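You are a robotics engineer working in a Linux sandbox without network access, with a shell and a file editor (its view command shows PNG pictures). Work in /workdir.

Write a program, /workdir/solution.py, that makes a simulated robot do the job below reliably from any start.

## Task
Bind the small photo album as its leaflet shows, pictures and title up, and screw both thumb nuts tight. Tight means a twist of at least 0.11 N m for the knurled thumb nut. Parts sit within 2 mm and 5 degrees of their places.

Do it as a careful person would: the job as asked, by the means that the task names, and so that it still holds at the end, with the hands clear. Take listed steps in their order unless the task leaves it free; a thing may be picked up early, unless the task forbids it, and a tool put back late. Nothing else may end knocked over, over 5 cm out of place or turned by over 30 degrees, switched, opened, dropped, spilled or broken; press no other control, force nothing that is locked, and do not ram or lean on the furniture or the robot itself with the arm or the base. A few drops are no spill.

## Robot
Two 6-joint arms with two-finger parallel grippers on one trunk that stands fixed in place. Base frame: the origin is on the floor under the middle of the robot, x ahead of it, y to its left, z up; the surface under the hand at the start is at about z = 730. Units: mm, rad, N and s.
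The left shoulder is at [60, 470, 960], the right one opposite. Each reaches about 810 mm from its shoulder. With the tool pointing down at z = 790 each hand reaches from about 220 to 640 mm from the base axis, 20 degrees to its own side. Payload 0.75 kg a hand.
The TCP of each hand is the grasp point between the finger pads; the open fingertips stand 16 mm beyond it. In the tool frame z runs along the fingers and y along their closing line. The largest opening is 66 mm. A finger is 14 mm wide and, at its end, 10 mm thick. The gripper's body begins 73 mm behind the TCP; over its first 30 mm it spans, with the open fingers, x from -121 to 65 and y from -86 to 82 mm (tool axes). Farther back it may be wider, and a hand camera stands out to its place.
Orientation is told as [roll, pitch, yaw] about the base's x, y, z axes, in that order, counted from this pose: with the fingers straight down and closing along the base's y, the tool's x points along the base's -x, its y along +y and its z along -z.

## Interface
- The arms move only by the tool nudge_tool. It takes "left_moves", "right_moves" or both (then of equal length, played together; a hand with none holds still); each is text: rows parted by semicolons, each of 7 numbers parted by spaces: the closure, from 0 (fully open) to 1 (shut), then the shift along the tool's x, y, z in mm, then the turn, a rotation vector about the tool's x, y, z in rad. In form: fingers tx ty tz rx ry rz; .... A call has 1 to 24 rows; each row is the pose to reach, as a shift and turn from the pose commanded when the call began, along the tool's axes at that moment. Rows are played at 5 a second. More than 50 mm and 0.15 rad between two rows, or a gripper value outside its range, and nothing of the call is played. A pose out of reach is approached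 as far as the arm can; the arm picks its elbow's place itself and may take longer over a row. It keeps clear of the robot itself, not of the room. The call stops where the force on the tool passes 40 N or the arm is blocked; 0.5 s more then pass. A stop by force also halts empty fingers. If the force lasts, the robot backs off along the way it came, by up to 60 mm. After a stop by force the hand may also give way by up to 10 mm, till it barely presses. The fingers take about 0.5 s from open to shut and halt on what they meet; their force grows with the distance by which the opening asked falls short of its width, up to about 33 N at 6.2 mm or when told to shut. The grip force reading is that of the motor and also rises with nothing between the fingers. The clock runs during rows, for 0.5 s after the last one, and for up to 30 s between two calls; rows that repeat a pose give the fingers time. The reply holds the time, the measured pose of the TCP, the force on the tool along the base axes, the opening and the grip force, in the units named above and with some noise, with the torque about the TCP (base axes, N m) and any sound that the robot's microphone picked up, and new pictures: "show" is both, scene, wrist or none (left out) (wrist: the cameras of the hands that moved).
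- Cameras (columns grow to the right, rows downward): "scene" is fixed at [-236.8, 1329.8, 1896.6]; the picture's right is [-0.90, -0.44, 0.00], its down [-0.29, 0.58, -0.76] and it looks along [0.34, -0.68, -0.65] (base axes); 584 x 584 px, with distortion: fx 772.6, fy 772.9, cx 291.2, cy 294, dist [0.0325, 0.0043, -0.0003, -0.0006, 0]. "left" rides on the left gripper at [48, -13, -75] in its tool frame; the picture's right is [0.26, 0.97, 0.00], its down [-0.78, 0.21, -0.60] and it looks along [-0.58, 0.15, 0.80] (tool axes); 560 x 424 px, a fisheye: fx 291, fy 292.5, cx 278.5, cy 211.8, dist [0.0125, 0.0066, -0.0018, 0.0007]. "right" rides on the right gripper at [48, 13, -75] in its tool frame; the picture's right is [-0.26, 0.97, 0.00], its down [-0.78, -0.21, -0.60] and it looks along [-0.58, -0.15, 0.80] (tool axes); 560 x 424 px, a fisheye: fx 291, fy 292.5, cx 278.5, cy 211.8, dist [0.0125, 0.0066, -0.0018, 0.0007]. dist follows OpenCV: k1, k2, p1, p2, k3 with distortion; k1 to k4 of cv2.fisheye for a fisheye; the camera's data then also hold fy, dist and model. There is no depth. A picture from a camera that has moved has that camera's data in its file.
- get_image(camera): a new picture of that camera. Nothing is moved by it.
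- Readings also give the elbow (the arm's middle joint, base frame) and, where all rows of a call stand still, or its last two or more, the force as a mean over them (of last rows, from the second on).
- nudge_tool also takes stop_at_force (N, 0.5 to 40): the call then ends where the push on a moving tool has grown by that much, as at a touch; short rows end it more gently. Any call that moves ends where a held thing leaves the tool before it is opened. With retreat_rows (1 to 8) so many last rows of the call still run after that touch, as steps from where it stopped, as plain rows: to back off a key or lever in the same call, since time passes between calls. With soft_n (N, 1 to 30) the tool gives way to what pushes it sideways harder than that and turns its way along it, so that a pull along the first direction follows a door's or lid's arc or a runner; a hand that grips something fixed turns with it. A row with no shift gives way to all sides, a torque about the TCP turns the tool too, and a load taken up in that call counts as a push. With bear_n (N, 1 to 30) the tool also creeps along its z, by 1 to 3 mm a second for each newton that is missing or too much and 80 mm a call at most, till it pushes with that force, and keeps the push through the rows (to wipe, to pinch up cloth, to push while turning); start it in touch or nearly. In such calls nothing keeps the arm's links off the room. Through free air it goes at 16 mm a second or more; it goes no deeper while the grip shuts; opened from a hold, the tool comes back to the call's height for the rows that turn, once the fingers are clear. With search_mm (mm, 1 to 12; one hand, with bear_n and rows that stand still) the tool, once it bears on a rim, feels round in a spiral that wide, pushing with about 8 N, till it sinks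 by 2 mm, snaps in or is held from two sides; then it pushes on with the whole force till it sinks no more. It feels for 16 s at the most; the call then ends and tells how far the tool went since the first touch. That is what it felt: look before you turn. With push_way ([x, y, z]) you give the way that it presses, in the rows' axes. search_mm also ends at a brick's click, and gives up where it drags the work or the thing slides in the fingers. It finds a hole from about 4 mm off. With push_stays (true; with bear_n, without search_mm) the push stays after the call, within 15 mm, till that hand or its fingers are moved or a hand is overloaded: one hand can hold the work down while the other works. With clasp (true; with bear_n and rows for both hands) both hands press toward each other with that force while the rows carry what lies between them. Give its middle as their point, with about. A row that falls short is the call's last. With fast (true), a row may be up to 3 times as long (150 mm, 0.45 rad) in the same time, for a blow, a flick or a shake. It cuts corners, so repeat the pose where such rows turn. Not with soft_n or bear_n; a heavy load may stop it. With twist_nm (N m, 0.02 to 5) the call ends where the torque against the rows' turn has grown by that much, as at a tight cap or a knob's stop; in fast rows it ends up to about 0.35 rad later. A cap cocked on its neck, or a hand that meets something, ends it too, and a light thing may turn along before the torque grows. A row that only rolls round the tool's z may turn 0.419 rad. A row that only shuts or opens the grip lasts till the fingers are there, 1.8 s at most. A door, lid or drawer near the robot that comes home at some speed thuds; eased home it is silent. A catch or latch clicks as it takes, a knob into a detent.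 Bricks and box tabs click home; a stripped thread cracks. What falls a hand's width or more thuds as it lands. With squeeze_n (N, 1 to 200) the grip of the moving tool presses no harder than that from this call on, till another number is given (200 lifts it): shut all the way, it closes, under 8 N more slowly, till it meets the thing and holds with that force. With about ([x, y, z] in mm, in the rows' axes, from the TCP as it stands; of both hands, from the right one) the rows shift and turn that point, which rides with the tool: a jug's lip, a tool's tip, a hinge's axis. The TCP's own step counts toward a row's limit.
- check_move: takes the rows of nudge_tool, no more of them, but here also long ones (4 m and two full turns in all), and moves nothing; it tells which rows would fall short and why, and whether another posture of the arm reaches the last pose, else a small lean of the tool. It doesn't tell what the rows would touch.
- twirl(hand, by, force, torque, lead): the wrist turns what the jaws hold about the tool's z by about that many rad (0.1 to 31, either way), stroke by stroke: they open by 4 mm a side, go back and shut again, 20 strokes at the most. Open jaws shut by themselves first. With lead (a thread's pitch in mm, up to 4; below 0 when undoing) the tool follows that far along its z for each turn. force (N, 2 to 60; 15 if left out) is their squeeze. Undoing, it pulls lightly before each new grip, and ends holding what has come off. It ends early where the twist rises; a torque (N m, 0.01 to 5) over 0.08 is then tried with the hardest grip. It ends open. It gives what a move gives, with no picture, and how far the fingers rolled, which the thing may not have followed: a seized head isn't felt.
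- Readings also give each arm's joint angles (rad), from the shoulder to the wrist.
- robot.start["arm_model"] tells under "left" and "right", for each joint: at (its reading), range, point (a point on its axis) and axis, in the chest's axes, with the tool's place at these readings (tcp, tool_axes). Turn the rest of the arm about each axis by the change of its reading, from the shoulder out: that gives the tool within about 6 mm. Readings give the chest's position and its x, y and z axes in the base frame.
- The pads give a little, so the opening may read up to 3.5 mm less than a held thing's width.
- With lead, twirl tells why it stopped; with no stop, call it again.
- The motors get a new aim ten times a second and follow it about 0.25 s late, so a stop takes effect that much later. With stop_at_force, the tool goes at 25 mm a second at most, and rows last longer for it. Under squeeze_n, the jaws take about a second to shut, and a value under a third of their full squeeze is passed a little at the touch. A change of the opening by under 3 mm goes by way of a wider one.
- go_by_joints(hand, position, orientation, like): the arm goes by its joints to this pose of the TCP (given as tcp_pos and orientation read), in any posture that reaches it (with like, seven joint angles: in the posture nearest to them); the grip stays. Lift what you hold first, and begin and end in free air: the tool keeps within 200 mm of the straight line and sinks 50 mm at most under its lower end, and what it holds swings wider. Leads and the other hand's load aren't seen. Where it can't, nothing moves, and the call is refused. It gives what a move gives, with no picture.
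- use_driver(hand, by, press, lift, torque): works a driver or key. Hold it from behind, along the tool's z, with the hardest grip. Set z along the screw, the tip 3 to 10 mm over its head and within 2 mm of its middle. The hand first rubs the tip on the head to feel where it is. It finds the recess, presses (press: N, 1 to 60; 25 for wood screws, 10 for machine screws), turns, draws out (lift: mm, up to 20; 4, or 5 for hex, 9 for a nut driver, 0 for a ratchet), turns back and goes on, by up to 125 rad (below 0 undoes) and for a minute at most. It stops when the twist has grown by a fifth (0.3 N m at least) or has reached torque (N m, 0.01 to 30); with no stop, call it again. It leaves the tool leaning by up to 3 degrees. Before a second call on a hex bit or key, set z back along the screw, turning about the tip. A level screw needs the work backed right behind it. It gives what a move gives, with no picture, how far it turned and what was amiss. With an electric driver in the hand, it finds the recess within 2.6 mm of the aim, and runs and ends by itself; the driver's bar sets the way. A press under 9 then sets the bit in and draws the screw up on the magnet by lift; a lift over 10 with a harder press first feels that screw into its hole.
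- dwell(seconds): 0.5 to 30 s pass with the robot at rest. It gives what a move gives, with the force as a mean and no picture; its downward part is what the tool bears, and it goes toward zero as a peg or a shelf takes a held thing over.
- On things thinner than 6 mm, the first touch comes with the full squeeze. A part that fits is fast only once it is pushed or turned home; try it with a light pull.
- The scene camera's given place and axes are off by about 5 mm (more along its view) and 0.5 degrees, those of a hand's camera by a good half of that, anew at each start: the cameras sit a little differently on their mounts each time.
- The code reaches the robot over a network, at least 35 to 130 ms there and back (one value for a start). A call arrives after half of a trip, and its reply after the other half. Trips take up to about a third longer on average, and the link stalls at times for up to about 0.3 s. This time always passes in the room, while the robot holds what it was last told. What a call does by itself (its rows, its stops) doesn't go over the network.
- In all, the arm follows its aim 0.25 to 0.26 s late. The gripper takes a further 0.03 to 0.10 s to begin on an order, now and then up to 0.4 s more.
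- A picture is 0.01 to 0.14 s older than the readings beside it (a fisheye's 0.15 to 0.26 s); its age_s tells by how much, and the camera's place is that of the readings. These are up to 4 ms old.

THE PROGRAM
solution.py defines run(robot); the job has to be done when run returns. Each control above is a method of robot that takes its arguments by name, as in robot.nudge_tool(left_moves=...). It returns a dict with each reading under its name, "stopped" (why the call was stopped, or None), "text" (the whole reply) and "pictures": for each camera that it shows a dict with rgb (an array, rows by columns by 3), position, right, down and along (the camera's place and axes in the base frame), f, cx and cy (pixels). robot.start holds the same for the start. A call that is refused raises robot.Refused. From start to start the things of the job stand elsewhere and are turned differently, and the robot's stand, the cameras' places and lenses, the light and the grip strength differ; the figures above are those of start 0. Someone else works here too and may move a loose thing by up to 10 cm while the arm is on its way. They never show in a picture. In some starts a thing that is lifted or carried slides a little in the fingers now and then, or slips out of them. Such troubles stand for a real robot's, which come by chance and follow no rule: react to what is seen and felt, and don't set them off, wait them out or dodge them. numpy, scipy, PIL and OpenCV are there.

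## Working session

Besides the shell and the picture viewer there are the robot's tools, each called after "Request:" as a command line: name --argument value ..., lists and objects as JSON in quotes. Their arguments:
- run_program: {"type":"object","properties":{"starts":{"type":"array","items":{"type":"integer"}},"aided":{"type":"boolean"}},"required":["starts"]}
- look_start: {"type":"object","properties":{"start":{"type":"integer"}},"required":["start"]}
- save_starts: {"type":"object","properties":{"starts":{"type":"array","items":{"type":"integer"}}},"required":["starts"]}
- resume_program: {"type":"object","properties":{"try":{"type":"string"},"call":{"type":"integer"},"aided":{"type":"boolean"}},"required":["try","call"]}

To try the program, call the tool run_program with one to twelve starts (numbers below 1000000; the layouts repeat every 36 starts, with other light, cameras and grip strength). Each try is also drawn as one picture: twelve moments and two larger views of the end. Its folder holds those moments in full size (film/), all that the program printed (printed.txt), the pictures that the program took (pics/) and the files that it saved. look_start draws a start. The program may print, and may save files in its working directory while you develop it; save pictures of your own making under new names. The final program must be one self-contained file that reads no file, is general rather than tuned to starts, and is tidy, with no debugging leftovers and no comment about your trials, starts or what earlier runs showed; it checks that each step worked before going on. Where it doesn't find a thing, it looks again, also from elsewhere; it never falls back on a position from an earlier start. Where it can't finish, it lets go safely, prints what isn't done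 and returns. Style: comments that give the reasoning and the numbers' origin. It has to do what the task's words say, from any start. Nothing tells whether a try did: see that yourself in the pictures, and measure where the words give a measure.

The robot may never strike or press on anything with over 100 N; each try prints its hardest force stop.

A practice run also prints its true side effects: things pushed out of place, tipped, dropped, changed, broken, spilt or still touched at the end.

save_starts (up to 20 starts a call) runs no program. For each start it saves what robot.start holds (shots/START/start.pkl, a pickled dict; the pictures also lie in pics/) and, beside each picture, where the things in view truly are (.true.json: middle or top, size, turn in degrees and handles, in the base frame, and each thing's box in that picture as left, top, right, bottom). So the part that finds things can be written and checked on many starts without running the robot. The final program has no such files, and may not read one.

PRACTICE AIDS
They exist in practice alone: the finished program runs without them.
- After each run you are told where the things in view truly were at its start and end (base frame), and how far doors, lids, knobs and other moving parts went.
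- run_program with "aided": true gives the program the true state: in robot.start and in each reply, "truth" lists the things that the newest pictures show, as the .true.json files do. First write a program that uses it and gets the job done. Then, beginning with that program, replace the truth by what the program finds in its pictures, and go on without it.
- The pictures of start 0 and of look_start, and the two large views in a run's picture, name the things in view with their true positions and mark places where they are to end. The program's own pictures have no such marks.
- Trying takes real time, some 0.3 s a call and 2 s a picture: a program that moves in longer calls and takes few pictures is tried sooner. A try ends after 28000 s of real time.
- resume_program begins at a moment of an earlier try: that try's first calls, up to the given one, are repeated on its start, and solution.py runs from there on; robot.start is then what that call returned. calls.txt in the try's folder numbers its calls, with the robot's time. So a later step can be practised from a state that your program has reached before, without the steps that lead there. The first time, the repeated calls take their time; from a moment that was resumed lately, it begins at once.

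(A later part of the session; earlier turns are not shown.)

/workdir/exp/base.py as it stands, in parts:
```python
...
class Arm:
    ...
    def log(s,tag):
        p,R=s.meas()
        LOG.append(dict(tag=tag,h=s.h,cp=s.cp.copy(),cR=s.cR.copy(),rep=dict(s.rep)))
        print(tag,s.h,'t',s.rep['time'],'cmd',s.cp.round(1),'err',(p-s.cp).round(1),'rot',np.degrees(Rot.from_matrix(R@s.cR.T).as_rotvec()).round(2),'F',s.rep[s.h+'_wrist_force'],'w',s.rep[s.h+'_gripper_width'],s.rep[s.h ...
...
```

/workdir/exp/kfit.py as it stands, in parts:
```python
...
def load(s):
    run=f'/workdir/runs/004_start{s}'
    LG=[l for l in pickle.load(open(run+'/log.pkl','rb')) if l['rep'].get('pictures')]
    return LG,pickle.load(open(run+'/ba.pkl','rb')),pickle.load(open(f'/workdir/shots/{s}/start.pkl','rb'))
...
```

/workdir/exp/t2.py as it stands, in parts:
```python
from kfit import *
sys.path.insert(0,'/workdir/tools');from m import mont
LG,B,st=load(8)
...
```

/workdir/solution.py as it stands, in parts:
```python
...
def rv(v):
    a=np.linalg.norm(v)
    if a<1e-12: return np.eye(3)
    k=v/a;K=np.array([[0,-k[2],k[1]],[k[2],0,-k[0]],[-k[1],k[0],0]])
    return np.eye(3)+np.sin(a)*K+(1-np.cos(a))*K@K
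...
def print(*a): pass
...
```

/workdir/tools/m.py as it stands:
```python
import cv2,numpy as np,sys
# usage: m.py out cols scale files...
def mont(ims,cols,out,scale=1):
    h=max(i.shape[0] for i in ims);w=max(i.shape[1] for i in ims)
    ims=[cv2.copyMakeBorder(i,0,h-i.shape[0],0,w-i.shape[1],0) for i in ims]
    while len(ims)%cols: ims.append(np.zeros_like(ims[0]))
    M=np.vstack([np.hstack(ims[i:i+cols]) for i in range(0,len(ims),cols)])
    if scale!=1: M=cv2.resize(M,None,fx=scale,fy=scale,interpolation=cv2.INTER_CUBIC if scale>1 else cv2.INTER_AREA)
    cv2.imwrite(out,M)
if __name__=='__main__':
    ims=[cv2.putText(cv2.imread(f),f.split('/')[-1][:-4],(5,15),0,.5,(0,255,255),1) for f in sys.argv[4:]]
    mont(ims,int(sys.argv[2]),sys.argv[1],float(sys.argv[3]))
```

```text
truly, at the end (base frame, mm): blue album page middle [443.0, 388.0, 741.0], turned -89.0 degrees; album spacer middle [280.0, 284.0, 747.0], turned -80.0 degrees; orange album page middle [458.0, 73.0, 746.0], turned 108.0 degrees; album spacer middle [324.0, 291.0, 747.0], turned -81.0 degrees; yellow album page middle [298.0, 247.0, 751.0], turned -106.0 degrees; album spacer middle [367.0, 298.0, 747.0], turned -81.0 degrees; green album page middle [511.0, -185.0, 744.0], turned 82.0 degrees; album spacer middle [476.0, 97.0, 747.0], turned 53.0 degrees; album front cover middle [569.0, 240.0, 744.0], turned -93.0 degrees; knurled thumb nut middle [406.0, -25.0, 737.0], turned -41.0 degrees; knurled thumb nut middle [269.0, -46.0, 737.0], turned -147.0 degrees; page rest middle [523.0, -8.0, 738.0], turned -90.0 degrees; album back cover middle [335.0, 0.0, 762.0], turned -90.0 degrees; pink mailer right front ear middle [294.0, 489.0, 731.0], turned to -0.0 degrees (shut 90.0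, open 0.0); pink mailer right outer wall middle [369.0, 479.0, 731.0], turned to -0.0 degrees (shut 90.0, open 0.0); pink mailer right wall top middle [369.0, 448.0, 731.0], turned to -0.0 degrees (shut 90.0, open 0.0)
truly, parts that move: pink mailer right inner wall turns from 90 (shut) to 0 (open) degrees: -0 at the start, -0 to -0 on the way, -0 at the end; pink mailer right wall top turns from 90 (shut) to 0 (open) degrees: -0 at the start, -0 to -0 on the way, -0 at the end; pink mailer right outer wall turns from 90 (shut) to 0 (open) degrees: -0 at the start, -0 to -0 on the way, -0 at the end; pink mailer right front ear turns from 90 (shut) to 0 (open) degrees: -0 at the start, -0 to -0 on the way, -0 at the end; pink mailer right back ear turns from 90 (shut) to 0 (open) degrees: -0 at the start, -0 to -0 on the way, -0 at the end; pink mailer right lid wing turns from 90 (shut) to 0 (open) degrees: 0 at the start, 0 to 0 on the way, 0 at the end; pink mailer front wall turns from 90 (shut) to 0 (open) degrees: 0 at the start, 0 to 0 on the way, 0 at the end

start 12: the program ran to its end; ended at 72 s after 26 calls; force stops 0; side effects: none; picture: runs/005_start12/film.png
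truly, at the start (base frame, mm): blue album page middle [410.0, 336.0, 746.0], turned 77.0 degrees; album spacer middle [432.0, 327.0, 743.0], turned 66.0 degrees; orange album page middle [477.0, -202.0, 746.0], turned 22.0 degrees; album spacer middle [543.0, 293.0, 740.0], turned -171.0 degrees; yellow album page middle [583.0, 254.0, 745.0], turned -56.0 degrees; album spacer middle [299.0, 340.0, 731.0], turned 80.0 degrees; green album page middle [562.0, -95.0, 748.0], turned -7.0 degrees; album spacer middle [381.0, 201.0, 747.0], turned -81.0 degrees; album front cover middle [528.0, 26.0, 748.0], turned 15.0 degrees; knurled thumb nut middle [419.0, -134.0, 737.0], turned -35.0 degrees; knurled thumb nut middle [630.0, -210.0, 737.0], turned -57.0 degrees; album back cover middle [385.0, 0.0, 762.0], turned -90.0 degrees; spacer rest middle [384.0, 241.0, 738.0], turned -2.0 degrees; page rest middle [546.0, -12.0, 738.0], turned -92.0 degrees; pink mailer right inner wall middle [413.0, 403.0, 731.0], turned to 0.0 degrees (shut 90.0, open 0.0); pink mailer right wall top middle [414.0, 433.0, 731.0], turned to 0.0 degrees (shut 90.0, open 0.0)
truly, at the end (base frame, mm): blue album page middle [410.0, 336.0, 746.0], turned 77.0 degrees; album spacer middle [432.0, 327.0, 743.0], turned 66.0 degrees; orange album page middle [477.0, -202.0, 746.0], turned 22.0 degrees; album spacer middle [543.0, 293.0, 740.0], turned -171.0 degrees; yellow album page middle [583.0, 254.0, 745.0], turned -56.0 degrees; album spacer middle [299.0, 340.0, 731.0], turned 80.0 degrees; green album page middle [562.0, -95.0, 748.0], turned -7.0 degrees; album spacer middle [381.0, 201.0, 747.0], turned -81.0 degrees; album front cover middle [528.0, 26.0, 748.0], turned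 15.0 degrees; knurled thumb nut middle [419.0, -134.0, 737.0], turned -35.0 degrees; knurled thumb nut middle [630.0, -210.0, 737.0], turned -57.0 degrees; album back cover middle [385.0, 0.0, 762.0], turned -90.0 degrees; page rest middle [546.0, -12.0, 738.0], turned -92.0 degrees; pink mailer right front ear middle [341.0, 477.0, 732.0], turned to -0.0 degrees (shut 90.0, open 0.0); pink mailer front wall middle [344.0, 583.0, 731.0], turned to -0.0 degrees (shut 90.0, open 0.0); pink mailer right outer wall middle [416.0, 464.0, 731.0], turned to -0.0 degrees (shut 90.0, open 0.0)
truly, parts that move: pink mailer right inner wall turns from 90 (shut) to 0 (open) degrees: 0 at the start, 0 to 0 on the way, 0 at the end; pink mailer right wall top turns from 90 (shut) to 0 (open) degrees: 0 at the start, 0 to 0 on the way, 0 at the end; pink mailer right front ear turns from 90 (shut) to 0 (open) degrees: -0 at the start, -0 to -0 on the way, -0 at the end; pink mailer right outer wall turns from 90 (shut) to 0 (open) degrees: -0 at the start, -0 to -0 on the way, -0 at the end; pink mailer front wall turns from 90 (shut) to 0 (open) degrees: -0 at the start, -0 to -0 on the way, -0 at the end; pink mailer right back ear turns from 90 (shut) to 0 (open) degrees: -0 at the start, -0 to -0 on the way, -0 at the end

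start 19: the program ran to its end; ended at 70 s after 26 calls; force stops 0; side effects: none; picture: runs/005_start19/film.png
truly, at the start (base frame, mm): blue album page middle [496.0, 29.0, 748.0], turned 8.0 degrees; album spacer middle [309.0, 202.0, 747.0], turned -78.0 degrees; orange album page middle [329.0, -236.0, 740.0], turned 166.0 degrees; album spacer middle [325.0, 278.0, 759.0], turned -62.0 degrees; yellow album page middle [399.0, 243.0, 745.0], turned 8.0 degrees; album spacer middle [433.0, 119.0, 741.0], turned 27.0 degrees; green album page middle [511.0, -140.0, 748.0], turned 178.0 degrees; album spacer middle [495.0, 127.0, 747.0], turned 27.0 degrees; album front cover middle [548.0, -50.0, 748.0], turned 3.0 degrees; knurled thumb nut middle [276.0, -15.0, 737.0], turned 103.0 degrees; knurled thumb nut middle [312.0, -266.0, 737.0], turned -109.0 degrees; spacer rest middle [373.0, 216.0, 738.0], turned 12.0 degrees; album back cover middle [335.0, -50.0, 762.0], turned -90.0 degrees; page rest middle [548.0, -50.0, 738.0], turned -87.0 degrees; pink mailer right inner wall middle [370.0, 368.0, 731.0], turned to -0.0 degrees (shut 90.0, open 0.0); pink mailer right wall top middle [370.0, 398.0, 731.0], turned to -0.0 degrees (shut 90.0, open 0.0)
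truly, at the end (base frame, mm): blue album page middle [496.0, 29.0, 748.0], turned 8.0 degrees; album spacer middle [309.0, 202.0, 747.0], turned -78.0 degrees; orange album page middle [329.0, -236.0, 740.0], turned 166.0 degrees; album spacer middle [325.0, 278.0, 759.0], turned -62.0 degrees; yellow album page middle [399.0, 243.0, 745.0], turned 8.0 degrees; album spacer middle [433.0, 119.0, 741.0], turned 27.0 degrees; green album page middle [511.0, -140.0, 748.0], turned 178.0 degrees; album spacer middle [495.0, 127.0, 747.0], turned 27.0 degrees; album front cover middle [548.0, -50.0, 748.0], turned 3.0 degrees; knurled thumb nut middle [276.0, -15.0, 737.0], turned 103.0 degrees; knurled thumb nut middle [312.0, -266.0, 737.0], turned -109.0 degrees; album back cover middle [335.0, -50.0, 762.0], turned -90.0 degrees; page rest middle [548.0, -50.0, 738.0], turned -87.0 degrees; pink mailer front wall middle [293.0, 545.0, 731.0], turned to 0.0 degrees (shut 90.0, open 0.0); pink mailer middle [370.0, 545.0, 731.0], turned -90.0 degrees; pink mailer right front ear middle [294.0, 439.0, 731.0], turned to -0.0 degrees (shut 90.0, open 0.0)
truly, parts that move: pink mailer right inner wall turns from 90 (shut) to 0 (open) degrees: -0 at the start, -0 to -0 on the way, -0 at the end; pink mailer right wall top turns from 90 (shut) to 0 (open) degrees: -0 at the start, -0 to -0 on the way, -0 at the end; pink mailer right front ear turns from 90 (shut) to 0 (open) degrees: -0 at the start, -0 to -0 on the way, -0 at the end; pink mailer right outer wall turns from 90 (shut) to 0 (open) degrees: -0 at the start, -0 to -0 on the way, -0 at the end; pink mailer front wall turns from 90 (shut) to 0 (open) degrees: 0 at the start, 0 to 0 on the way, 0 at the end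; pink mailer right back ear turns from 90 (shut) to 0 (open) degrees: 0 at the start, 0 to 0 on the way, 0 at the end; pink mailer right lid wing turns from 90 (shut) to 0 (open) degrees: 0 at the start, 0 to 0 on the way, 0 at the end; pink mailer back wall turns from 90 (shut) to 0 (open) degrees: -0 at the start, -0 to -0 on the way, -0 at the end

start 23: the program ran to its end; ended at 71 s after 26 calls; force stops 0; side effects: none; picture: runs/005_start23/film.png
truly, at the start (base frame, mm): blue album page middle [559.0, 70.0, 748.0], turned 4.0 degrees; album spacer middle [344.0, 201.0, 747.0], turned -110.0 degrees; orange album page middle [458.0, -269.0, 744.0], turned -18.0 degrees; album spacer middle [385.0, 186.0, 747.0], turned -109.0 degrees; yellow album page middle [454.0, 235.0, 748.0], turned -82.0 degrees; album spacer middle [427.0, 172.0, 754.0], turned -110.0 degrees; green album page middle [625.0, -225.0, 747.0], turned 96.0 degrees; album spacer middle [595.0, 185.0, 740.0], turned 61.0 degrees; album front cover middle [578.0, -89.0, 748.0], turned -2.0 degrees; knurled thumb nut middle [461.0, -140.0, 737.0], turned 23.0 degrees; knurled thumb nut middle [398.0, -259.0, 747.0], turned -69.0 degrees; album back cover middle [385.0, -100.0, 762.0], turned -90.0 degrees; spacer rest middle [406.0, 179.0, 738.0], turned -20.0 degrees; page rest middle [578.0, -89.0, 738.0], turned -92.0 degrees; pink mailer right inner wall middle [419.0, 318.0, 731.0], turned to 0.0 degrees (shut 90.0, open 0.0); pink mailer right wall top middle [420.0, 348.0, 731.0], turned to 0.0 degrees (shut 90.0, open 0.0)
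truly, at the end (base frame, mm): blue album page middle [559.0, 70.0, 748.0], turned 4.0 degrees; album spacer middle [344.0, 201.0, 747.0], turned -110.0 degrees; orange album page middle [458.0, -269.0, 744.0], turned -18.0 degrees; album spacer middle [385.0, 186.0, 747.0], turned -109.0 degrees; yellow album page middle [454.0, 235.0, 748.0], turned -82.0 degrees; album spacer middle [427.0, 172.0, 754.0], turned -110.0 degrees; green album page middle [625.0, -225.0, 747.0], turned 96.0 degrees; album spacer middle [595.0, 185.0, 740.0], turned 61.0 degrees; album front cover middle [578.0, -89.0, 748.0], turned -2.0 degrees; knurled thumb nut middle [461.0, -140.0, 737.0], turned 23.0 degrees; knurled thumb nut middle [398.0, -259.0, 747.0], turned -69.0 degrees; album back cover middle [385.0, -100.0, 762.0], turned -90.0 degrees; page rest middle [578.0, -89.0, 738.0], turned -92.0 degrees; pink mailer front wall middle [343.0, 495.0, 731.0], turned to 0.0 degrees (shut 90.0, open 0.0); pink mailer left front ear middle [344.0, 601.0, 731.0], turned to -0.0 degrees (shut 90.0, open 0.0); pink mailer middle [420.0, 495.0, 731.0], turned -90.0 degrees
truly, parts that move: pink mailer right inner wall turns from 90 (shut) to 0 (open) degrees: 0 at the start, 0 to 0 on the way, 0 at the end; pink mailer right wall top turns from 90 (shut) to 0 (open) degrees: 0 at the start, 0 to 0 on the way, 0 at the end; pink mailer right front ear turns from 90 (shut) to 0 (open) degrees: -0 at the start, -0 to -0 on the way, -0 at the end; pink mailer front wall turns from 90 (shut) to 0 (open) degrees: 0 at the start, 0 to 0 on the way, 0 at the end; pink mailer right outer wall turns from 90 (shut) to 0 (open) degrees: -0 at the start, -0 to -0 on the way, -0 at the end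; pink mailer right back ear turns from 90 (shut) to 0 (open) degrees: 0 at the start, 0 to 0 on the way, 0 at the end; pink mailer back wall turns from 90 (shut) to 0 (open) degrees: -0 at the start, -0 to -0 on the way, -0 at the end; pink mailer left front ear turns from 90 (shut) to 0 (open) degrees: -0 at the start, -0 to -0 on the way, -0 at the end

start 24: the program ran to its end; ended at 70 s after 26 calls; force stops 0; side effects: none; picture: runs/005_start24/film.png
truly, at the start (base frame, mm): blue album page middle [529.0, 238.0, 744.0], turned 90.0 degrees; album spacer middle [278.0, 476.0, 743.0], turned -93.0 degrees; orange album page middle [397.0, -82.0, 741.0], turned 3.0 degrees; album spacer middle [311.0, 395.0, 747.0], turned -96.0 degrees; yellow album page middle [420.0, 431.0, 750.0], turned 159.0 degrees; album spacer middle [521.0, 297.0, 748.0], turned -20.0 degrees; green album page middle [525.0, 18.0, 748.0], turned -2.0 degrees; album spacer middle [398.0, 386.0, 747.0], turned -96.0 degrees; album front cover middle [527.0, 107.0, 748.0], turned -2.0 degrees; knurled thumb nut middle [631.0, -107.0, 737.0], turned -145.0 degrees; knurled thumb nut middle [299.0, -127.0, 738.0], turned -31.0 degrees; album back cover middle [335.0, 100.0, 762.0], turned -90.0 degrees; spacer rest middle [332.0, 392.0, 738.0], turned -6.0 degrees; page rest middle [527.0, 107.0, 738.0], turned -92.0 degrees; pink mailer right inner wall middle [370.0, 518.0, 731.0], turned to -0.0 degrees (shut 90.0, open 0.0); pink mailer right wall top middle [370.0, 548.0, 731.0], turned to -0.0 degrees (shut 90.0, open 0.0)
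truly, at the end (base frame, mm): blue album page middle [529.0, 238.0, 744.0], turned 90.0 degrees; album spacer middle [278.0, 476.0, 743.0], turned -93.0 degrees; orange album page middle [397.0, -82.0, 741.0], turned 3.0 degrees; album spacer middle [311.0, 395.0, 747.0], turned -96.0 degrees; yellow album page middle [420.0, 431.0, 750.0], turned 159.0 degrees; album spacer middle [521.0, 297.0, 748.0], turned -20.0 degrees; green album page middle [525.0, 18.0, 748.0], turned -2.0 degrees; album spacer middle [398.0, 386.0, 747.0], turned -96.0 degrees; album front cover middle [527.0, 107.0, 748.0], turned -2.0 degrees; knurled thumb nut middle [631.0, -107.0, 737.0], turned -145.0 degrees; knurled thumb nut middle [299.0, -127.0, 738.0], turned -31.0 degrees; pink mailer right inner wall middle [370.0, 518.0, 731.0], turned to -0.0 degrees (shut 90.0, open 0.0); pink mailer right wall top middle [370.0, 548.0, 731.0], turned to -0.0 degrees (shut 90.0, open 0.0); pink mailer right outer wall middle [370.0, 579.0, 731.0], turned to -0.0 degrees (shut 90.0, open 0.0); pink mailer right front ear middle [294.0, 589.0, 731.0], turned to -0.0 degrees (shut 90.0, open 0.0); spacer rest middle [332.0, 392.0, 738.0], turned -6.0 degrees
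truly, parts that move: pink mailer right inner wall turns from 90 (shut) to 0 (open) degrees: -0 at the start, -0 to -0 on the way, -0 at the end; pink mailer right wall top turns from 90 (shut) to 0 (open) degrees: -0 at the start, -0 to -0 on the way, -0 at the end; pink mailer right front ear turns from 90 (shut) to 0 (open) degrees: -0 at the start, -0 to -0 on the way, -0 at the end; pink mailer right outer wall turns from 90 (shut) to 0 (open) degrees: -0 at the start, -0 to -0 on the way, -0 at the end; pink mailer right back ear turns from 90 (shut) to 0 (open) degrees: 0 at the start, 0 to 0 on the way, 0 at the end

start 25: the program ran to its end; ended at 72 s after 26 calls; force stops 0; side effects: none; picture: runs/005_start25/film.png
truly, at the start (base frame, mm): blue album page middle [501.0, 160.0, 748.0], turned 0.0 degrees; album spacer middle [202.0, -43.0, 731.0], turned -88.0 degrees; orange album page middle [369.0, -122.0, 741.0], turned 20.0 degrees; album spacer middle [200.0, 275.0, 731.0], turned -79.0 degrees; yellow album page middle [436.0, 329.0, 743.0], turned -70.0 degrees; album spacer middle [305.0, 349.0, 747.0], turned -81.0 degrees; green album page middle [500.0, -18.0, 748.0], turned 0.0 degrees; album spacer middle [237.0, 363.0, 747.0], turned 95.0 degrees; album front cover middle [501.0, 71.0, 748.0], turned 0.0 degrees; knurled thumb nut middle [354.0, -109.0, 747.0], turned 78.0 degrees; knurled thumb nut middle [392.0, -166.0, 737.0], turned 175.0 degrees; spacer rest middle [284.0, 345.0, 738.0], turned 9.0 degrees; album back cover middle [285.0, 50.0, 762.0], turned -90.0 degrees; page rest middle [501.0, 71.0, 738.0], turned -90.0 degrees; pink mailer right inner wall middle [320.0, 468.0, 731.0],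 turned to -0.0 degrees (shut 90.0, open 0.0); pink mailer right wall top middle [320.0, 498.0, 731.0], turned to -0.0 degrees (shut 90.0, open 0.0)
truly, at the end (base frame, mm): blue album page middle [501.0, 160.0, 748.0], turned 0.0 degrees; album spacer middle [202.0, -43.0, 731.0], turned -88.0 degrees; orange album page middle [369.0, -122.0, 741.0], turned 20.0 degrees; yellow album page middle [436.0, 329.0, 743.0], turned -70.0 degrees; album spacer middle [305.0, 349.0, 747.0], turned -81.0 degrees; green album page middle [500.0, -18.0, 748.0], turned 0.0 degrees; album front cover middle [501.0, 71.0, 748.0], turned 0.0 degrees; knurled thumb nut middle [354.0, -109.0, 747.0], turned 78.0 degrees; knurled thumb nut middle [392.0, -166.0, 737.0], turned 175.0 degrees; pink mailer right outer wall middle [320.0, 529.0, 731.0], turned to -0.0 degrees (shut 90.0, open 0.0); pink mailer right wall top middle [320.0, 498.0, 731.0], turned to -0.0 degrees (shut 90.0, open 0.0); pink mailer right inner wall middle [320.0, 468.0, 731.0], turned to -0.0 degrees (shut 90.0, open 0.0); pink mailer right back ear middle [395.0, 539.0, 731.0], turned to 0.0 degrees (shut 90.0, open 0.0); page rest middle [501.0, 71.0, 738.0], turned -90.0 degrees; pink mailer middle [320.0, 645.0, 731.0], turned -90.0 degrees; album back cover middle [285.0, 50.0, 762.0], turned -90.0 degrees
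truly, parts that move: pink mailer right inner wall turns from 90 (shut) to 0 (open) degrees: -0 at the start, -0 to -0 on the way, -0 at the end; pink mailer right wall top turns from 90 (shut) to 0 (open) degrees: -0 at the start, -0 to -0 on the way, -0 at the end; pink mailer right outer wall turns from 90 (shut) to 0 (open) degrees: -0 at the start, -0 to -0 on the way, -0 at the end; pink mailer right front ear turns from 90 (shut) to 0 (open) degrees: -0 at the start, -0 to -0 on the way, -0 at the end; pink mailer right back ear turns from 90 (shut) to 0 (open) degrees: 0 at the start, 0 to 0 on the way, 0 at the end; pink mailer right lid wing turns from 90 (shut) to 0 (open) degrees: 0 at the start, 0 to 0 on the way, 0 at the end

start 27: the program ran to its end; ended at 70 s after 26 calls; force stops 0; side effects: none; picture: runs/005_start27/film.png
truly, at the start (base frame, mm): blue album page middle [318.0, 204.0, 750.0], turned 15.0 degrees; album spacer middle [263.0, 211.0, 749.0], turned 53.0 degrees; orange album page middle [431.0, -226.0, 742.0], turned 167.0 degrees; album spacer middle [336.0, 99.0, 731.0], turned 156.0 degrees; yellow album page middle [530.0, 246.0, 742.0], turned -66.0 degrees; album spacer middle [371.0, 197.0, 747.0], turned -101.0 degrees; green album page middle [537.0, -99.0, 748.0], turned 0.0 degrees; album spacer middle [404.0, 183.0, 747.0], turned -111.0 degrees; album front cover middle [538.0, -10.0, 748.0], turned 0.0 degrees; knurled thumb nut middle [395.0, -264.0, 738.0], turned -15.0 degrees; knurled thumb nut middle [265.0, -78.0, 737.0], turned -114.0 degrees; album back cover middle [335.0, -50.0, 762.0], turned -90.0 degrees; spacer rest middle [343.0, 207.0, 738.0], turned -21.0 degrees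; pink mailer right inner wall middle [369.0, 368.0, 731.0], turned to -0.0 degrees (shut 90.0, open 0.0); page rest middle [538.0, -10.0, 738.0], turned -90.0 degrees; pink mailer right wall top middle [369.0, 398.0, 731.0], turned to -0.0 degrees (shut 90.0, open 0.0)
truly, at the end (base frame, mm): blue album page middle [318.0, 204.0, 750.0], turned 15.0 degrees; album spacer middle [263.0, 211.0, 749.0], turned 53.0 degrees; orange album page middle [431.0, -226.0, 742.0], turned 167.0 degrees; album spacer middle [336.0, 99.0, 731.0], turned 156.0 degrees; yellow album page middle [530.0, 246.0, 742.0], turned -66.0 degrees; album spacer middle [371.0, 197.0, 747.0], turned -101.0 degrees; green album page middle [537.0, -99.0, 748.0], turned 0.0 degrees; album spacer middle [404.0, 183.0, 747.0], turned -111.0 degrees; album front cover middle [538.0, -10.0, 748.0], turned 0.0 degrees; knurled thumb nut middle [395.0, -264.0, 738.0], turned -15.0 degrees; knurled thumb nut middle [265.0, -78.0, 737.0], turned -114.0 degrees; album back cover middle [335.0, -50.0, 762.0], turned -90.0 degrees; page rest middle [538.0, -10.0, 738.0], turned -90.0 degrees; pink mailer front wall middle [293.0, 545.0, 731.0], turned to 0.0 degrees (shut 90.0, open 0.0); pink mailer middle [369.0, 545.0, 731.0], turned -90.0 degrees; pink mailer right front ear middle [294.0, 439.0, 731.0], turned to -0.0 degrees (shut 90.0, open 0.0)
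truly, parts that move: pink mailer right inner wall turns from 90 (shut) to 0 (open) degrees: -0 at the start, -0 to -0 on the way, -0 at the end; pink mailer right wall top turns from 90 (shut) to 0 (open) degrees: -0 at the start, -0 to -0 on the way, -0 at the end; pink mailer right outer wall turns from 90 (shut) to 0 (open) degrees: -0 at the start, -0 to -0 on the way, -0 at the end; pink mailer right front ear turns from 90 (shut) to 0 (open) degrees: -0 at the start, -0 to -0 on the way, -0 at the end; pink mailer front wall turns from 90 (shut) to 0 (open) degrees: 0 at the start, 0 to 0 on the way, 0 at the end; pink mailer right back ear turns from 90 (shut) to 0 (open) degrees: 0 at the start, 0 to 0 on the way, 0 at the end; pink mailer right lid wing turns from 90 (shut) to 0 (open) degrees: 0 at the start, 0 to 0 on the way, 0 at the end; pink mailer back wall turns from 90 (shut) to 0 (open) degrees: -0 at the start, -0 to -0 on the way, -0 at the end

start 28: the program ran to its end; ended at 71 s after 26 calls; force stops 0; side effects: none; picture: runs/005_start28/film.png
truly, at the start (base frame, mm): blue album page middle [491.0, 194.0, 748.0], turned -4.0 degrees; album spacer middle [301.0, 306.0, 745.0], turned 102.0 degrees; orange album page middle [474.0, -73.0, 748.0], turned -4.0 degrees; album spacer middle [442.0, 470.0, 736.0], turned 106.0 degrees; yellow album page middle [400.0, 432.0, 751.0], turned 143.0 degrees; album spacer middle [544.0, 355.0, 741.0], turned -112.0 degrees; green album page middle [480.0, 16.0, 748.0], turned -4.0 degrees; album spacer middle [398.0, 386.0, 751.0], turned -81.0 degrees; album front cover middle [486.0, 105.0, 748.0], turned -4.0 degrees; knurled thumb nut middle [363.0, 203.0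, 737.0], turned -146.0 degrees; knurled thumb nut middle [211.0, 18.0, 737.0], turned -101.0 degrees; album back cover middle [285.0, 100.0, 762.0], turned -90.0 degrees; spacer rest middle [332.0, 376.0, 738.0], turned 9.0 degrees; page rest middle [486.0, 105.0, 738.0], turned -94.0 degrees; pink mailer right inner wall middle [320.0, 518.0, 731.0], turned to -0.0 degrees (shut 90.0, open 0.0)
truly, at the end (base frame, mm): blue album page middle [491.0, 194.0, 748.0], turned -4.0 degrees; album spacer middle [301.0, 306.0, 745.0], turned 102.0 degrees; orange album page middle [474.0, -73.0, 748.0], turned -4.0 degrees; album spacer middle [442.0, 470.0, 736.0], turned 106.0 degrees; yellow album page middle [400.0, 432.0, 751.0], turned 143.0 degrees; album spacer middle [544.0, 355.0, 741.0], turned -112.0 degrees; green album page middle [480.0, 16.0, 748.0], turned -4.0 degrees; album spacer middle [398.0, 386.0, 751.0], turned -81.0 degrees; album front cover middle [486.0, 105.0, 748.0], turned -4.0 degrees; knurled thumb nut middle [363.0, 203.0, 737.0], turned -146.0 degrees; knurled thumb nut middle [211.0, 18.0, 737.0], turned -101.0 degrees; pink mailer right inner wall middle [320.0, 518.0, 731.0], turned to -0.0 degrees (shut 90.0, open 0.0); pink mailer right wall top middle [320.0, 548.0, 731.0], turned to -0.0 degrees (shut 90.0, open 0.0); pink mailer right outer wall middle [320.0, 579.0, 731.0], turned to -0.0 degrees (shut 90.0, open 0.0); pink mailer right back ear middle [395.0, 589.0, 731.0], turned to 0.0 degrees (shut 90.0, open 0.0); pink mailer right front ear middle [244.0, 589.0, 731.0], turned to -0.0 degrees (shut 90.0, open 0.0)
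truly, parts that move: pink mailer right inner wall turns from 90 (shut) to 0 (open) degrees: -0 at the start, -0 to -0 on the way, -0 at the end; pink mailer right wall top turns from 90 (shut) to 0 (open) degrees: -0 at the start, -0 to -0 on the way, -0 at the end; pink mailer right outer wall turns from 90 (shut) to 0 (open) degrees: -0 at the start, -0 to -0 on the way, -0 at the end; pink mailer right front ear turns from 90 (shut) to 0 (open) degrees: -0 at the start, -0 to -0 on the way, -0 at the end; pink mailer right back ear turns from 90 (shut) to 0 (open) degrees: 0 at the start, 0 to 0 on the way, 0 at the end; pink mailer right lid wing turns from 90 (shut) to 0 (open) degrees: 0 at the start, 0 to 0 on the way, 0 at the end

start 35: the program ran to its end; ended at 71 s after 26 calls; force stops 0; side effects: none; picture: runs/005_start35/film.png
truly, at the start (base frame, mm): blue album page middle [299.0, 127.0, 748.0], turned -123.0 degrees; album spacer middle [247.0, -63.0, 731.0], turned 84.0 degrees; orange album page middle [500.0, -351.0, 748.0], turned -177.0 degrees; album spacer middle [404.0, -54.0, 746.0], turned 86.0 degrees; yellow album page middle [466.0, 167.0, 743.0], turned 143.0 degrees; album spacer middle [514.0, 31.0, 747.0], turned 3.0 degrees; green album page middle [515.0, -237.0, 748.0], turned -2.0 degrees; album spacer middle [411.0, 105.0, 750.0], turned -87.0 degrees; album front cover middle [563.0, -105.0, 748.0], turned 125.0 degrees; knurled thumb nut middle [310.0, -309.0, 737.0], turned 2.0 degrees; knurled thumb nut middle [303.0, -358.0, 737.0], turned -125.0 degrees; spacer rest middle [344.0, 102.0, 738.0], turned 2.0 degrees; album back cover middle [335.0, -150.0, 762.0], turned -90.0 degrees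; pink mailer right inner wall middle [370.0, 268.0, 731.0], turned to -0.0 degrees (shut 90.0, open 0.0); pink mailer right wall top middle [370.0, 298.0, 731.0], turned to -0.0 degrees (shut 90.0, open 0.0); page rest middle [518.0, -148.0, 738.0], turned -92.0 degrees
truly, at the end (base frame, mm): blue album page middle [299.0, 127.0, 748.0], turned -123.0 degrees; orange album page middle [500.0, -351.0, 748.0], turned -177.0 degrees; album spacer middle [404.0, -54.0, 746.0], turned 86.0 degrees; yellow album page middle [466.0, 167.0, 743.0], turned 143.0 degrees; album spacer middle [514.0, 31.0, 747.0], turned 3.0 degrees; green album page middle [515.0, -237.0, 748.0], turned -2.0 degrees; album spacer middle [411.0, 105.0, 750.0], turned -87.0 degrees; album front cover middle [563.0, -105.0, 748.0], turned 125.0 degrees; knurled thumb nut middle [310.0, -309.0, 737.0], turned 2.0 degrees; knurled thumb nut middle [303.0, -358.0, 737.0], turned -125.0 degrees; page rest middle [518.0, -148.0, 738.0], turned -92.0 degrees; album back cover middle [335.0, -150.0, 762.0], turned -90.0 degrees; pink mailer left front ear middle [294.0, 551.0, 731.0], turned to -0.0 degrees (shut 90.0, open 0.0); pink mailer left outer wall middle [370.0, 561.0, 731.0], turned to -0.0 degrees (shut 90.0, open 0.0); pink mailer front wall middle [293.0, 445.0, 731.0], turned to 0.0 degrees (shut 90.0, open 0.0); pink mailer left wall top middle [370.0, 592.0, 731.0], turned to -0.0 degrees (shut 90.0, open 0.0)
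truly, parts that move: pink mailer right inner wall turns from 90 (shut) to 0 (open) degrees: -0 at the start, -0 to -0 on the way, -0 at the end; pink mailer right wall top turns from 90 (shut) to 0 (open) degrees: -0 at the start, -0 to -0 on the way, -0 at the end; pink mailer front wall turns from 90 (shut) to 0 (open) degrees: 0 at the start, 0 to 0 on the way, 0 at the end; pink mailer right front ear turns from 90 (shut) to 0 (open) degrees: -0 at the start, -0 to -0 on the way, -0 at the end; pink mailer left front ear turns from 90 (shut) to 0 (open) degrees: -0 at the start, -0 to -0 on the way, -0 at the end; pink mailer right outer wall turns from 90 (shut) to 0 (open) degrees: -0 at the start, -0 to -0 on the way, -0 at the end; pink mailer back wall turns from 90 (shut) to 0 (open) degrees: -0 at the start, -0 to -0 on the way, -0 at the end; pink mailer lid turns from 90 (shut) to 0 (open) degrees: -0 at the start, -0 to -0 on the way, -0 at the end
```

```bash
cd /workdir; ls -l --time-style=full-iso runs/005*/log.pkl | cut -c24-; df -h . | tail -1; python3 tools/m.py view/a.png 4 .75 $(ls runs/005_start24/pics/*left.png | tail -11) $(ls runs/005_start24/pics/*right.png | tail -11| head -9)
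```

```text
t 15805821 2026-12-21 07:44:53.391559707 +0000 runs/005_start10/log.pkl
t 15805858 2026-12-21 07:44:25.235559014 +0000 runs/005_start12/log.pkl
t 15805762 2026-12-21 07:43:50.343558155 +0000 runs/005_start19/log.pkl
t 15805570 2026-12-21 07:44:51.339559657 +0000 runs/005_start2/log.pkl
t 15806510 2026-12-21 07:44:52.839559694 +0000 runs/005_start23/log.pkl
t 15805709 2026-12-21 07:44:25.535559022 +0000 runs/005_start24/log.pkl
t 15806238 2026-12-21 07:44:45.295559508 +0000 runs/005_start25/log.pkl
t 15805908 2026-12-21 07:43:57.167558323 +0000 runs/005_start27/log.pkl
t 15806357 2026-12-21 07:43:56.403558304 +0000 runs/005_start28/log.pkl
t 15806858 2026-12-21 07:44:29.939559130 +0000 runs/005_start35/log.pkl
t 15806886 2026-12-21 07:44:23.875558981 +0000 runs/005_start5/log.pkl
t 15806576 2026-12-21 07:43:56.171558299 +0000 runs/005_start7/log.pkl
/dev/vda        252G  2.0G   80G   3% /
```

View /workdir/view/a.png

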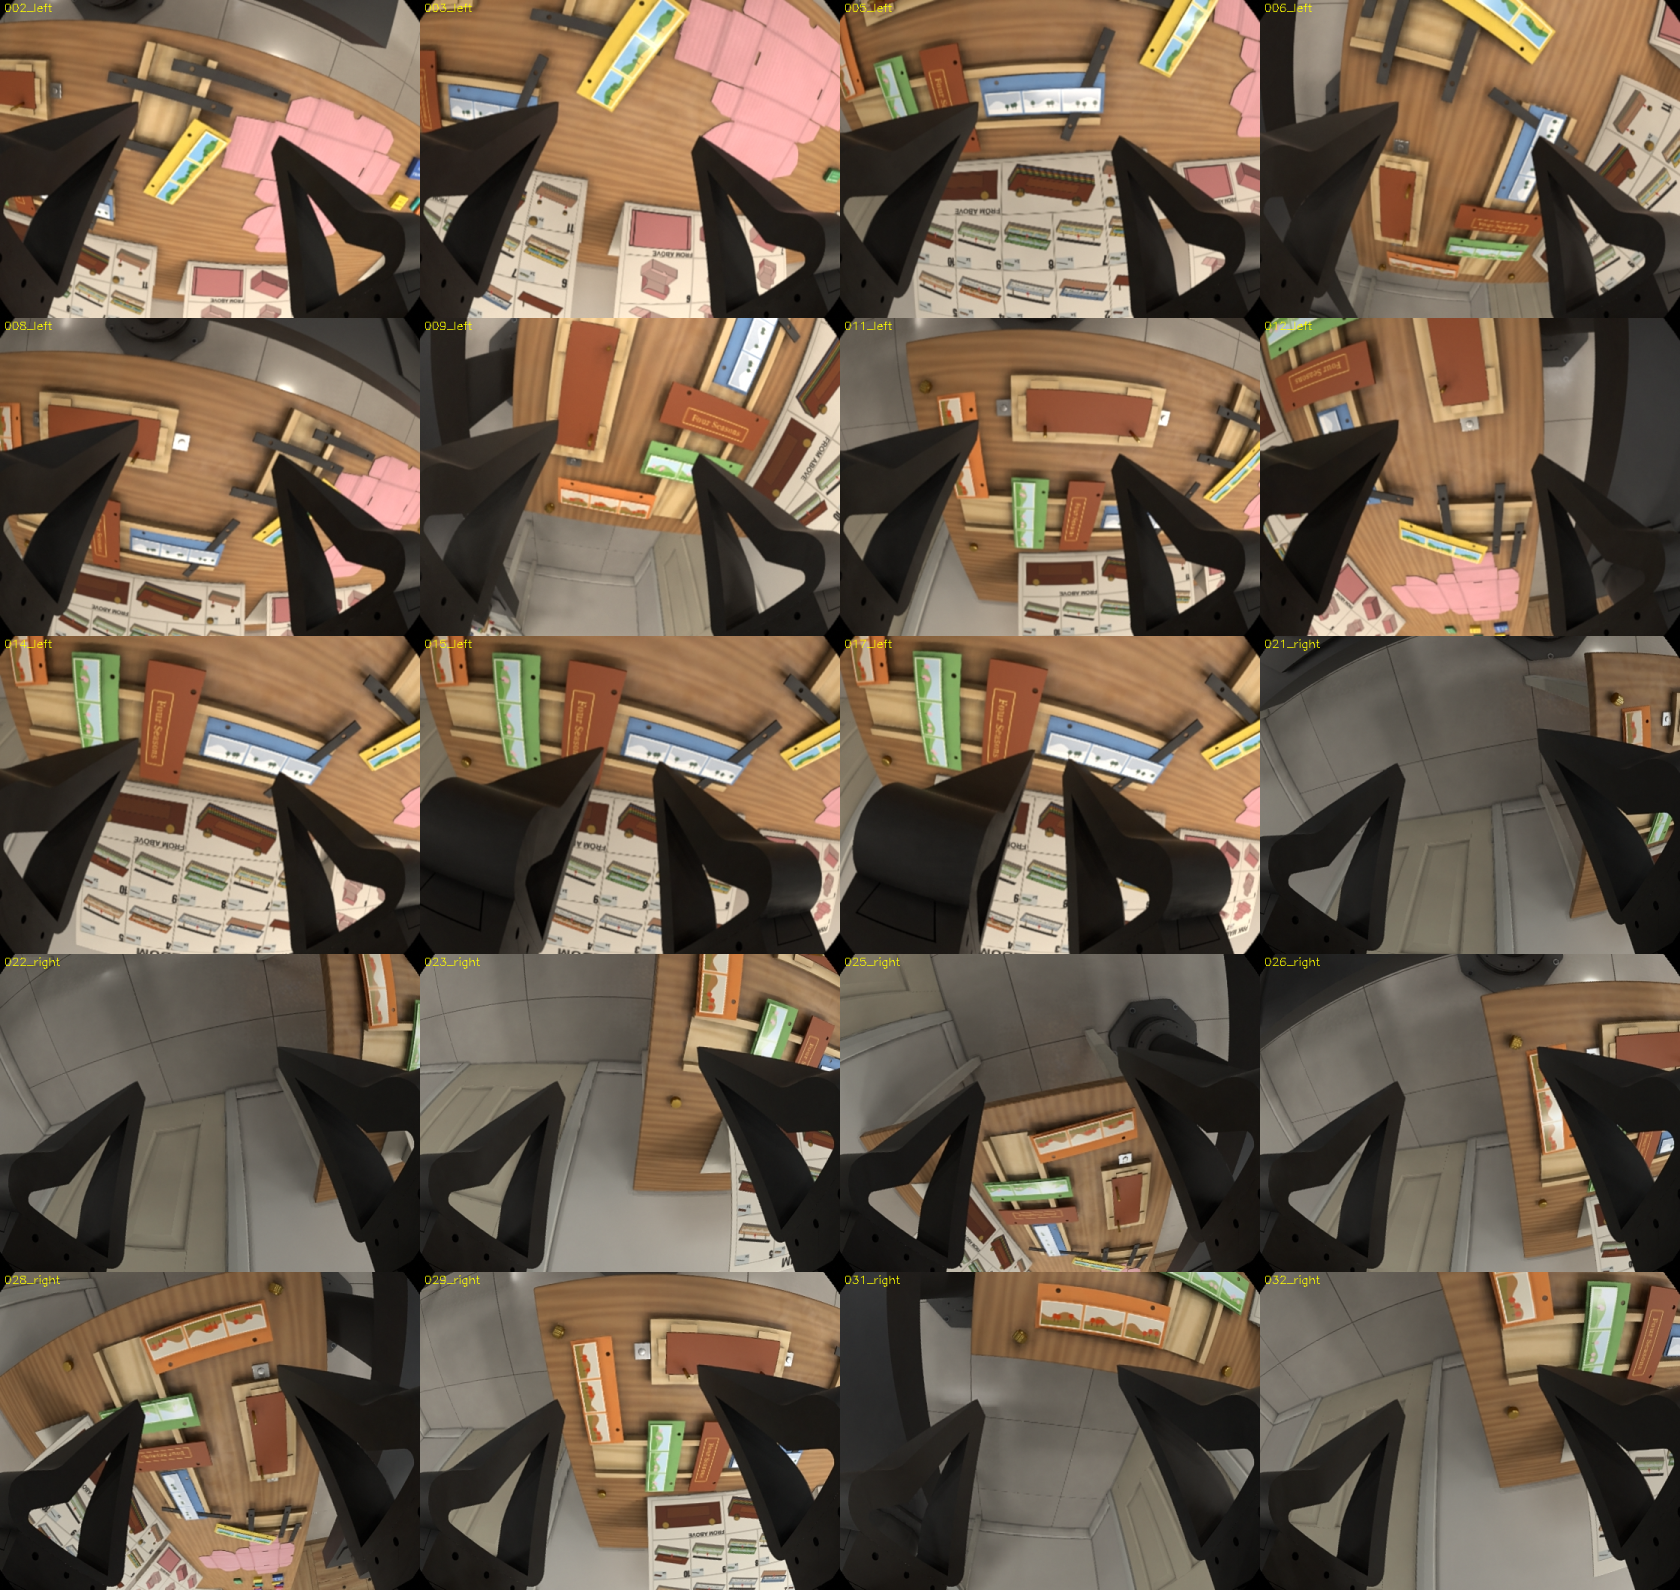

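```bash
cd /workdir
cd exp; cat > t3.py <<'E'
from kfit import *
import json
sys.path.insert(0,'/workdir/tools');from m import mont
out=[]
for s in [2,5,7,10,12,19,23,24,25,27,28,35]:
    LG=pickle.load(open(f'/workdir/runs/005_start{s}/log.pkl','rb'))
    for h in ['left','right']:
        if (s%2==0)!=(h=='left'):continue
        px=[]
        for l in LG:
            if l['h']==h and l['rep'].get('pictures'):
                c=Cam(l['rep']['pictures'][h]);g=np.stack(np.meshgrid(np.arange(560),np.arange(424)),-1);P=c.hit(g,740)
                im=cv2.GaussianBlur(c.rgb,(0,0),.8);gr=cv2.morphologyEx(im,cv2.MORPH_GRADIENT,np.ones((3,3))).max(2)
                k=(P[...,0]>200)&(P[...,0]<620)&(P[...,1]>-300)&(P[...,1]<480)&(im.max(2)>40)&(gr<14)
                px.append(im[k])
        px=np.concatenate(px).astype(float)+3;a=np.log(px[:,0]/px[:,1]);b=np.log(px[:,2]/px[:,1])
        i=np.clip(((a+.6)*180),0,299).astype(int);j=np.clip(((.7-b)*180),0,399).astype(int)
        H=np.zeros((400,300));np.add.at(H,(j,i),1);C=np.zeros((400,300,3));np.add.at(C,(j,i),px)
        C=C/np.maximum(C.max(2,keepdims=True),1)*255*np.clip(np.log1p(H)/7,0,1)[...,None]
        C=C.astype(np.uint8)[...,::-1].copy()
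        for t in np.arange(-.4,1.1,.2):cv2.line(C,(int((t+.6)*180),390),(int((t+.6)*180),400),(255,255,255),2 if abs(t)<.01 else 1)
        for t in np.arange(-1.4,.7,.2):cv2.line(C,(0,int((.7-t)*180)),(8,int((.7-t)*180)),(255,255,255),2 if abs(t)<.01 else 1)
        cv2.putText(C,f'{s}{h}',(200,20),0,.5,(255,255,255));out.append(C)
mont(out,6,'/workdir/view/a.png')
E
python3 t3.py
```

```text
(no output)
```

View /workdir/view/a.png

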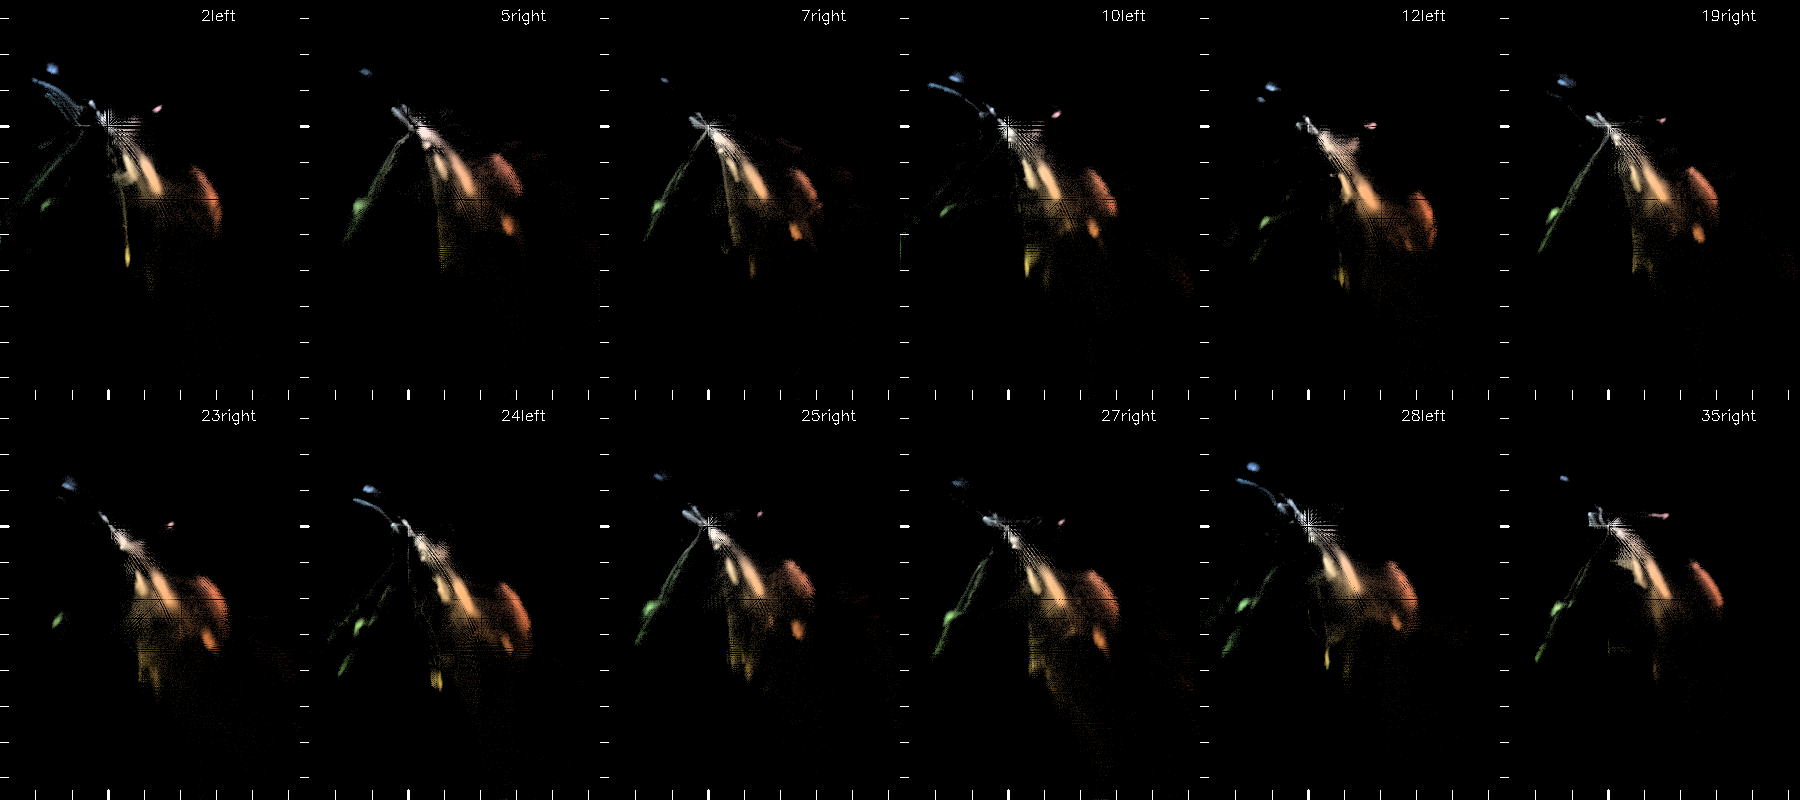

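```bash
cd /workdir
cd exp; cat > fing.py <<'E'
from kfit import *
from scipy.ndimage import map_coordinates
MR={'left':rv(np.array([-543.5,-418.4,1265])/1000),'right':rv(np.array([-448.9,-582.3,1760])/1000)}
D=[]
for s in [2,5,7,10,12,19,23,24,25,27,28,35]:
    LG=pickle.load(open(f'/workdir/runs/005_start{s}/log.pkl','rb'))
    for h in ['left','right']:
        ls=[l for l in LG if l['h']==h and l['rep'].get('pictures')]
        c=Cam(ls[0]['rep']['pictures'][h])
        ims=[(np.mean([l['rep']['pictures'][h]['rgb'].mean(2) for l in ls[:9]],0),ls[0]['rep'][h+'_gripper_width'])]+[(l['rep']['pictures'][h]['rgb'].mean(2),l['rep'][h+'_gripper_width']) for l in ls[9:]]
        D.append((s,h,c,ims))
print([[w for _,w in d[3]] for d in D[:4]])
def lines(g,w,sg):
    a,zt,k1,k2,k3,gap,t=g
    y=sg*(w/2+gap);u=np.linspace(3,30,14)[:,None];v=np.linspace(-.5,.5,3)[:,None]
    far=np.array([-a,y,zt])+u*[-k1,0,-1];tip=np.array([0,y,zt])+v*[a,0,0];out=np.array([a,y+sg*t,zt])+u*[k2,sg*k3,-1]
    return np.vstack([far,tip,out]),np.vstack([np.tile([-k1,0,-1],(14,1)),np.tile([-1,0,0],(3,1)),np.tile([-k2,-sg*k3,1],(14,1))])*-sg
g=np.array([4,16,.4,.4,.5,0,0.]);M=np.zeros((len(D),6))
def pr(d,m,P):
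    return d[2].pc((P-[48,-13 if d[1]=='left' else 13,-75]-m[:3])@(MR[d[1]]@rv(m[3:]/100)))
if __name__=='__main__':
    sys.path.insert(0,'/workdir/tools');from m import mont
    o=[]
    for d in D[2:4]:
        for im,w in d[3]:
            I=cv2.cvtColor(cv2.resize(np.clip(im[110:260,130:430]*1.6,0,255).astype(np.uint8),None,fx=2,fy=2,interpolation=cv2.INTER_CUBIC),8)
            for sg in (1,-1):
                for p in pr(d,np.zeros(6),lines(g,w,sg)[0]):cv2.circle(I,tuple(((p-[130,110]+.5)*2).astype(int).tolist()),1,(0,0,255))
            o.append(I)
    mont(o,3,'/workdir/view/a.png')
E
python3 fing.py
```

```text
[[65.7, 25.5, 15.3], [66.0, 24.8, 15.2], [66.0, 25.3, 15.2], [65.7, 24.9, 15.1]]
```

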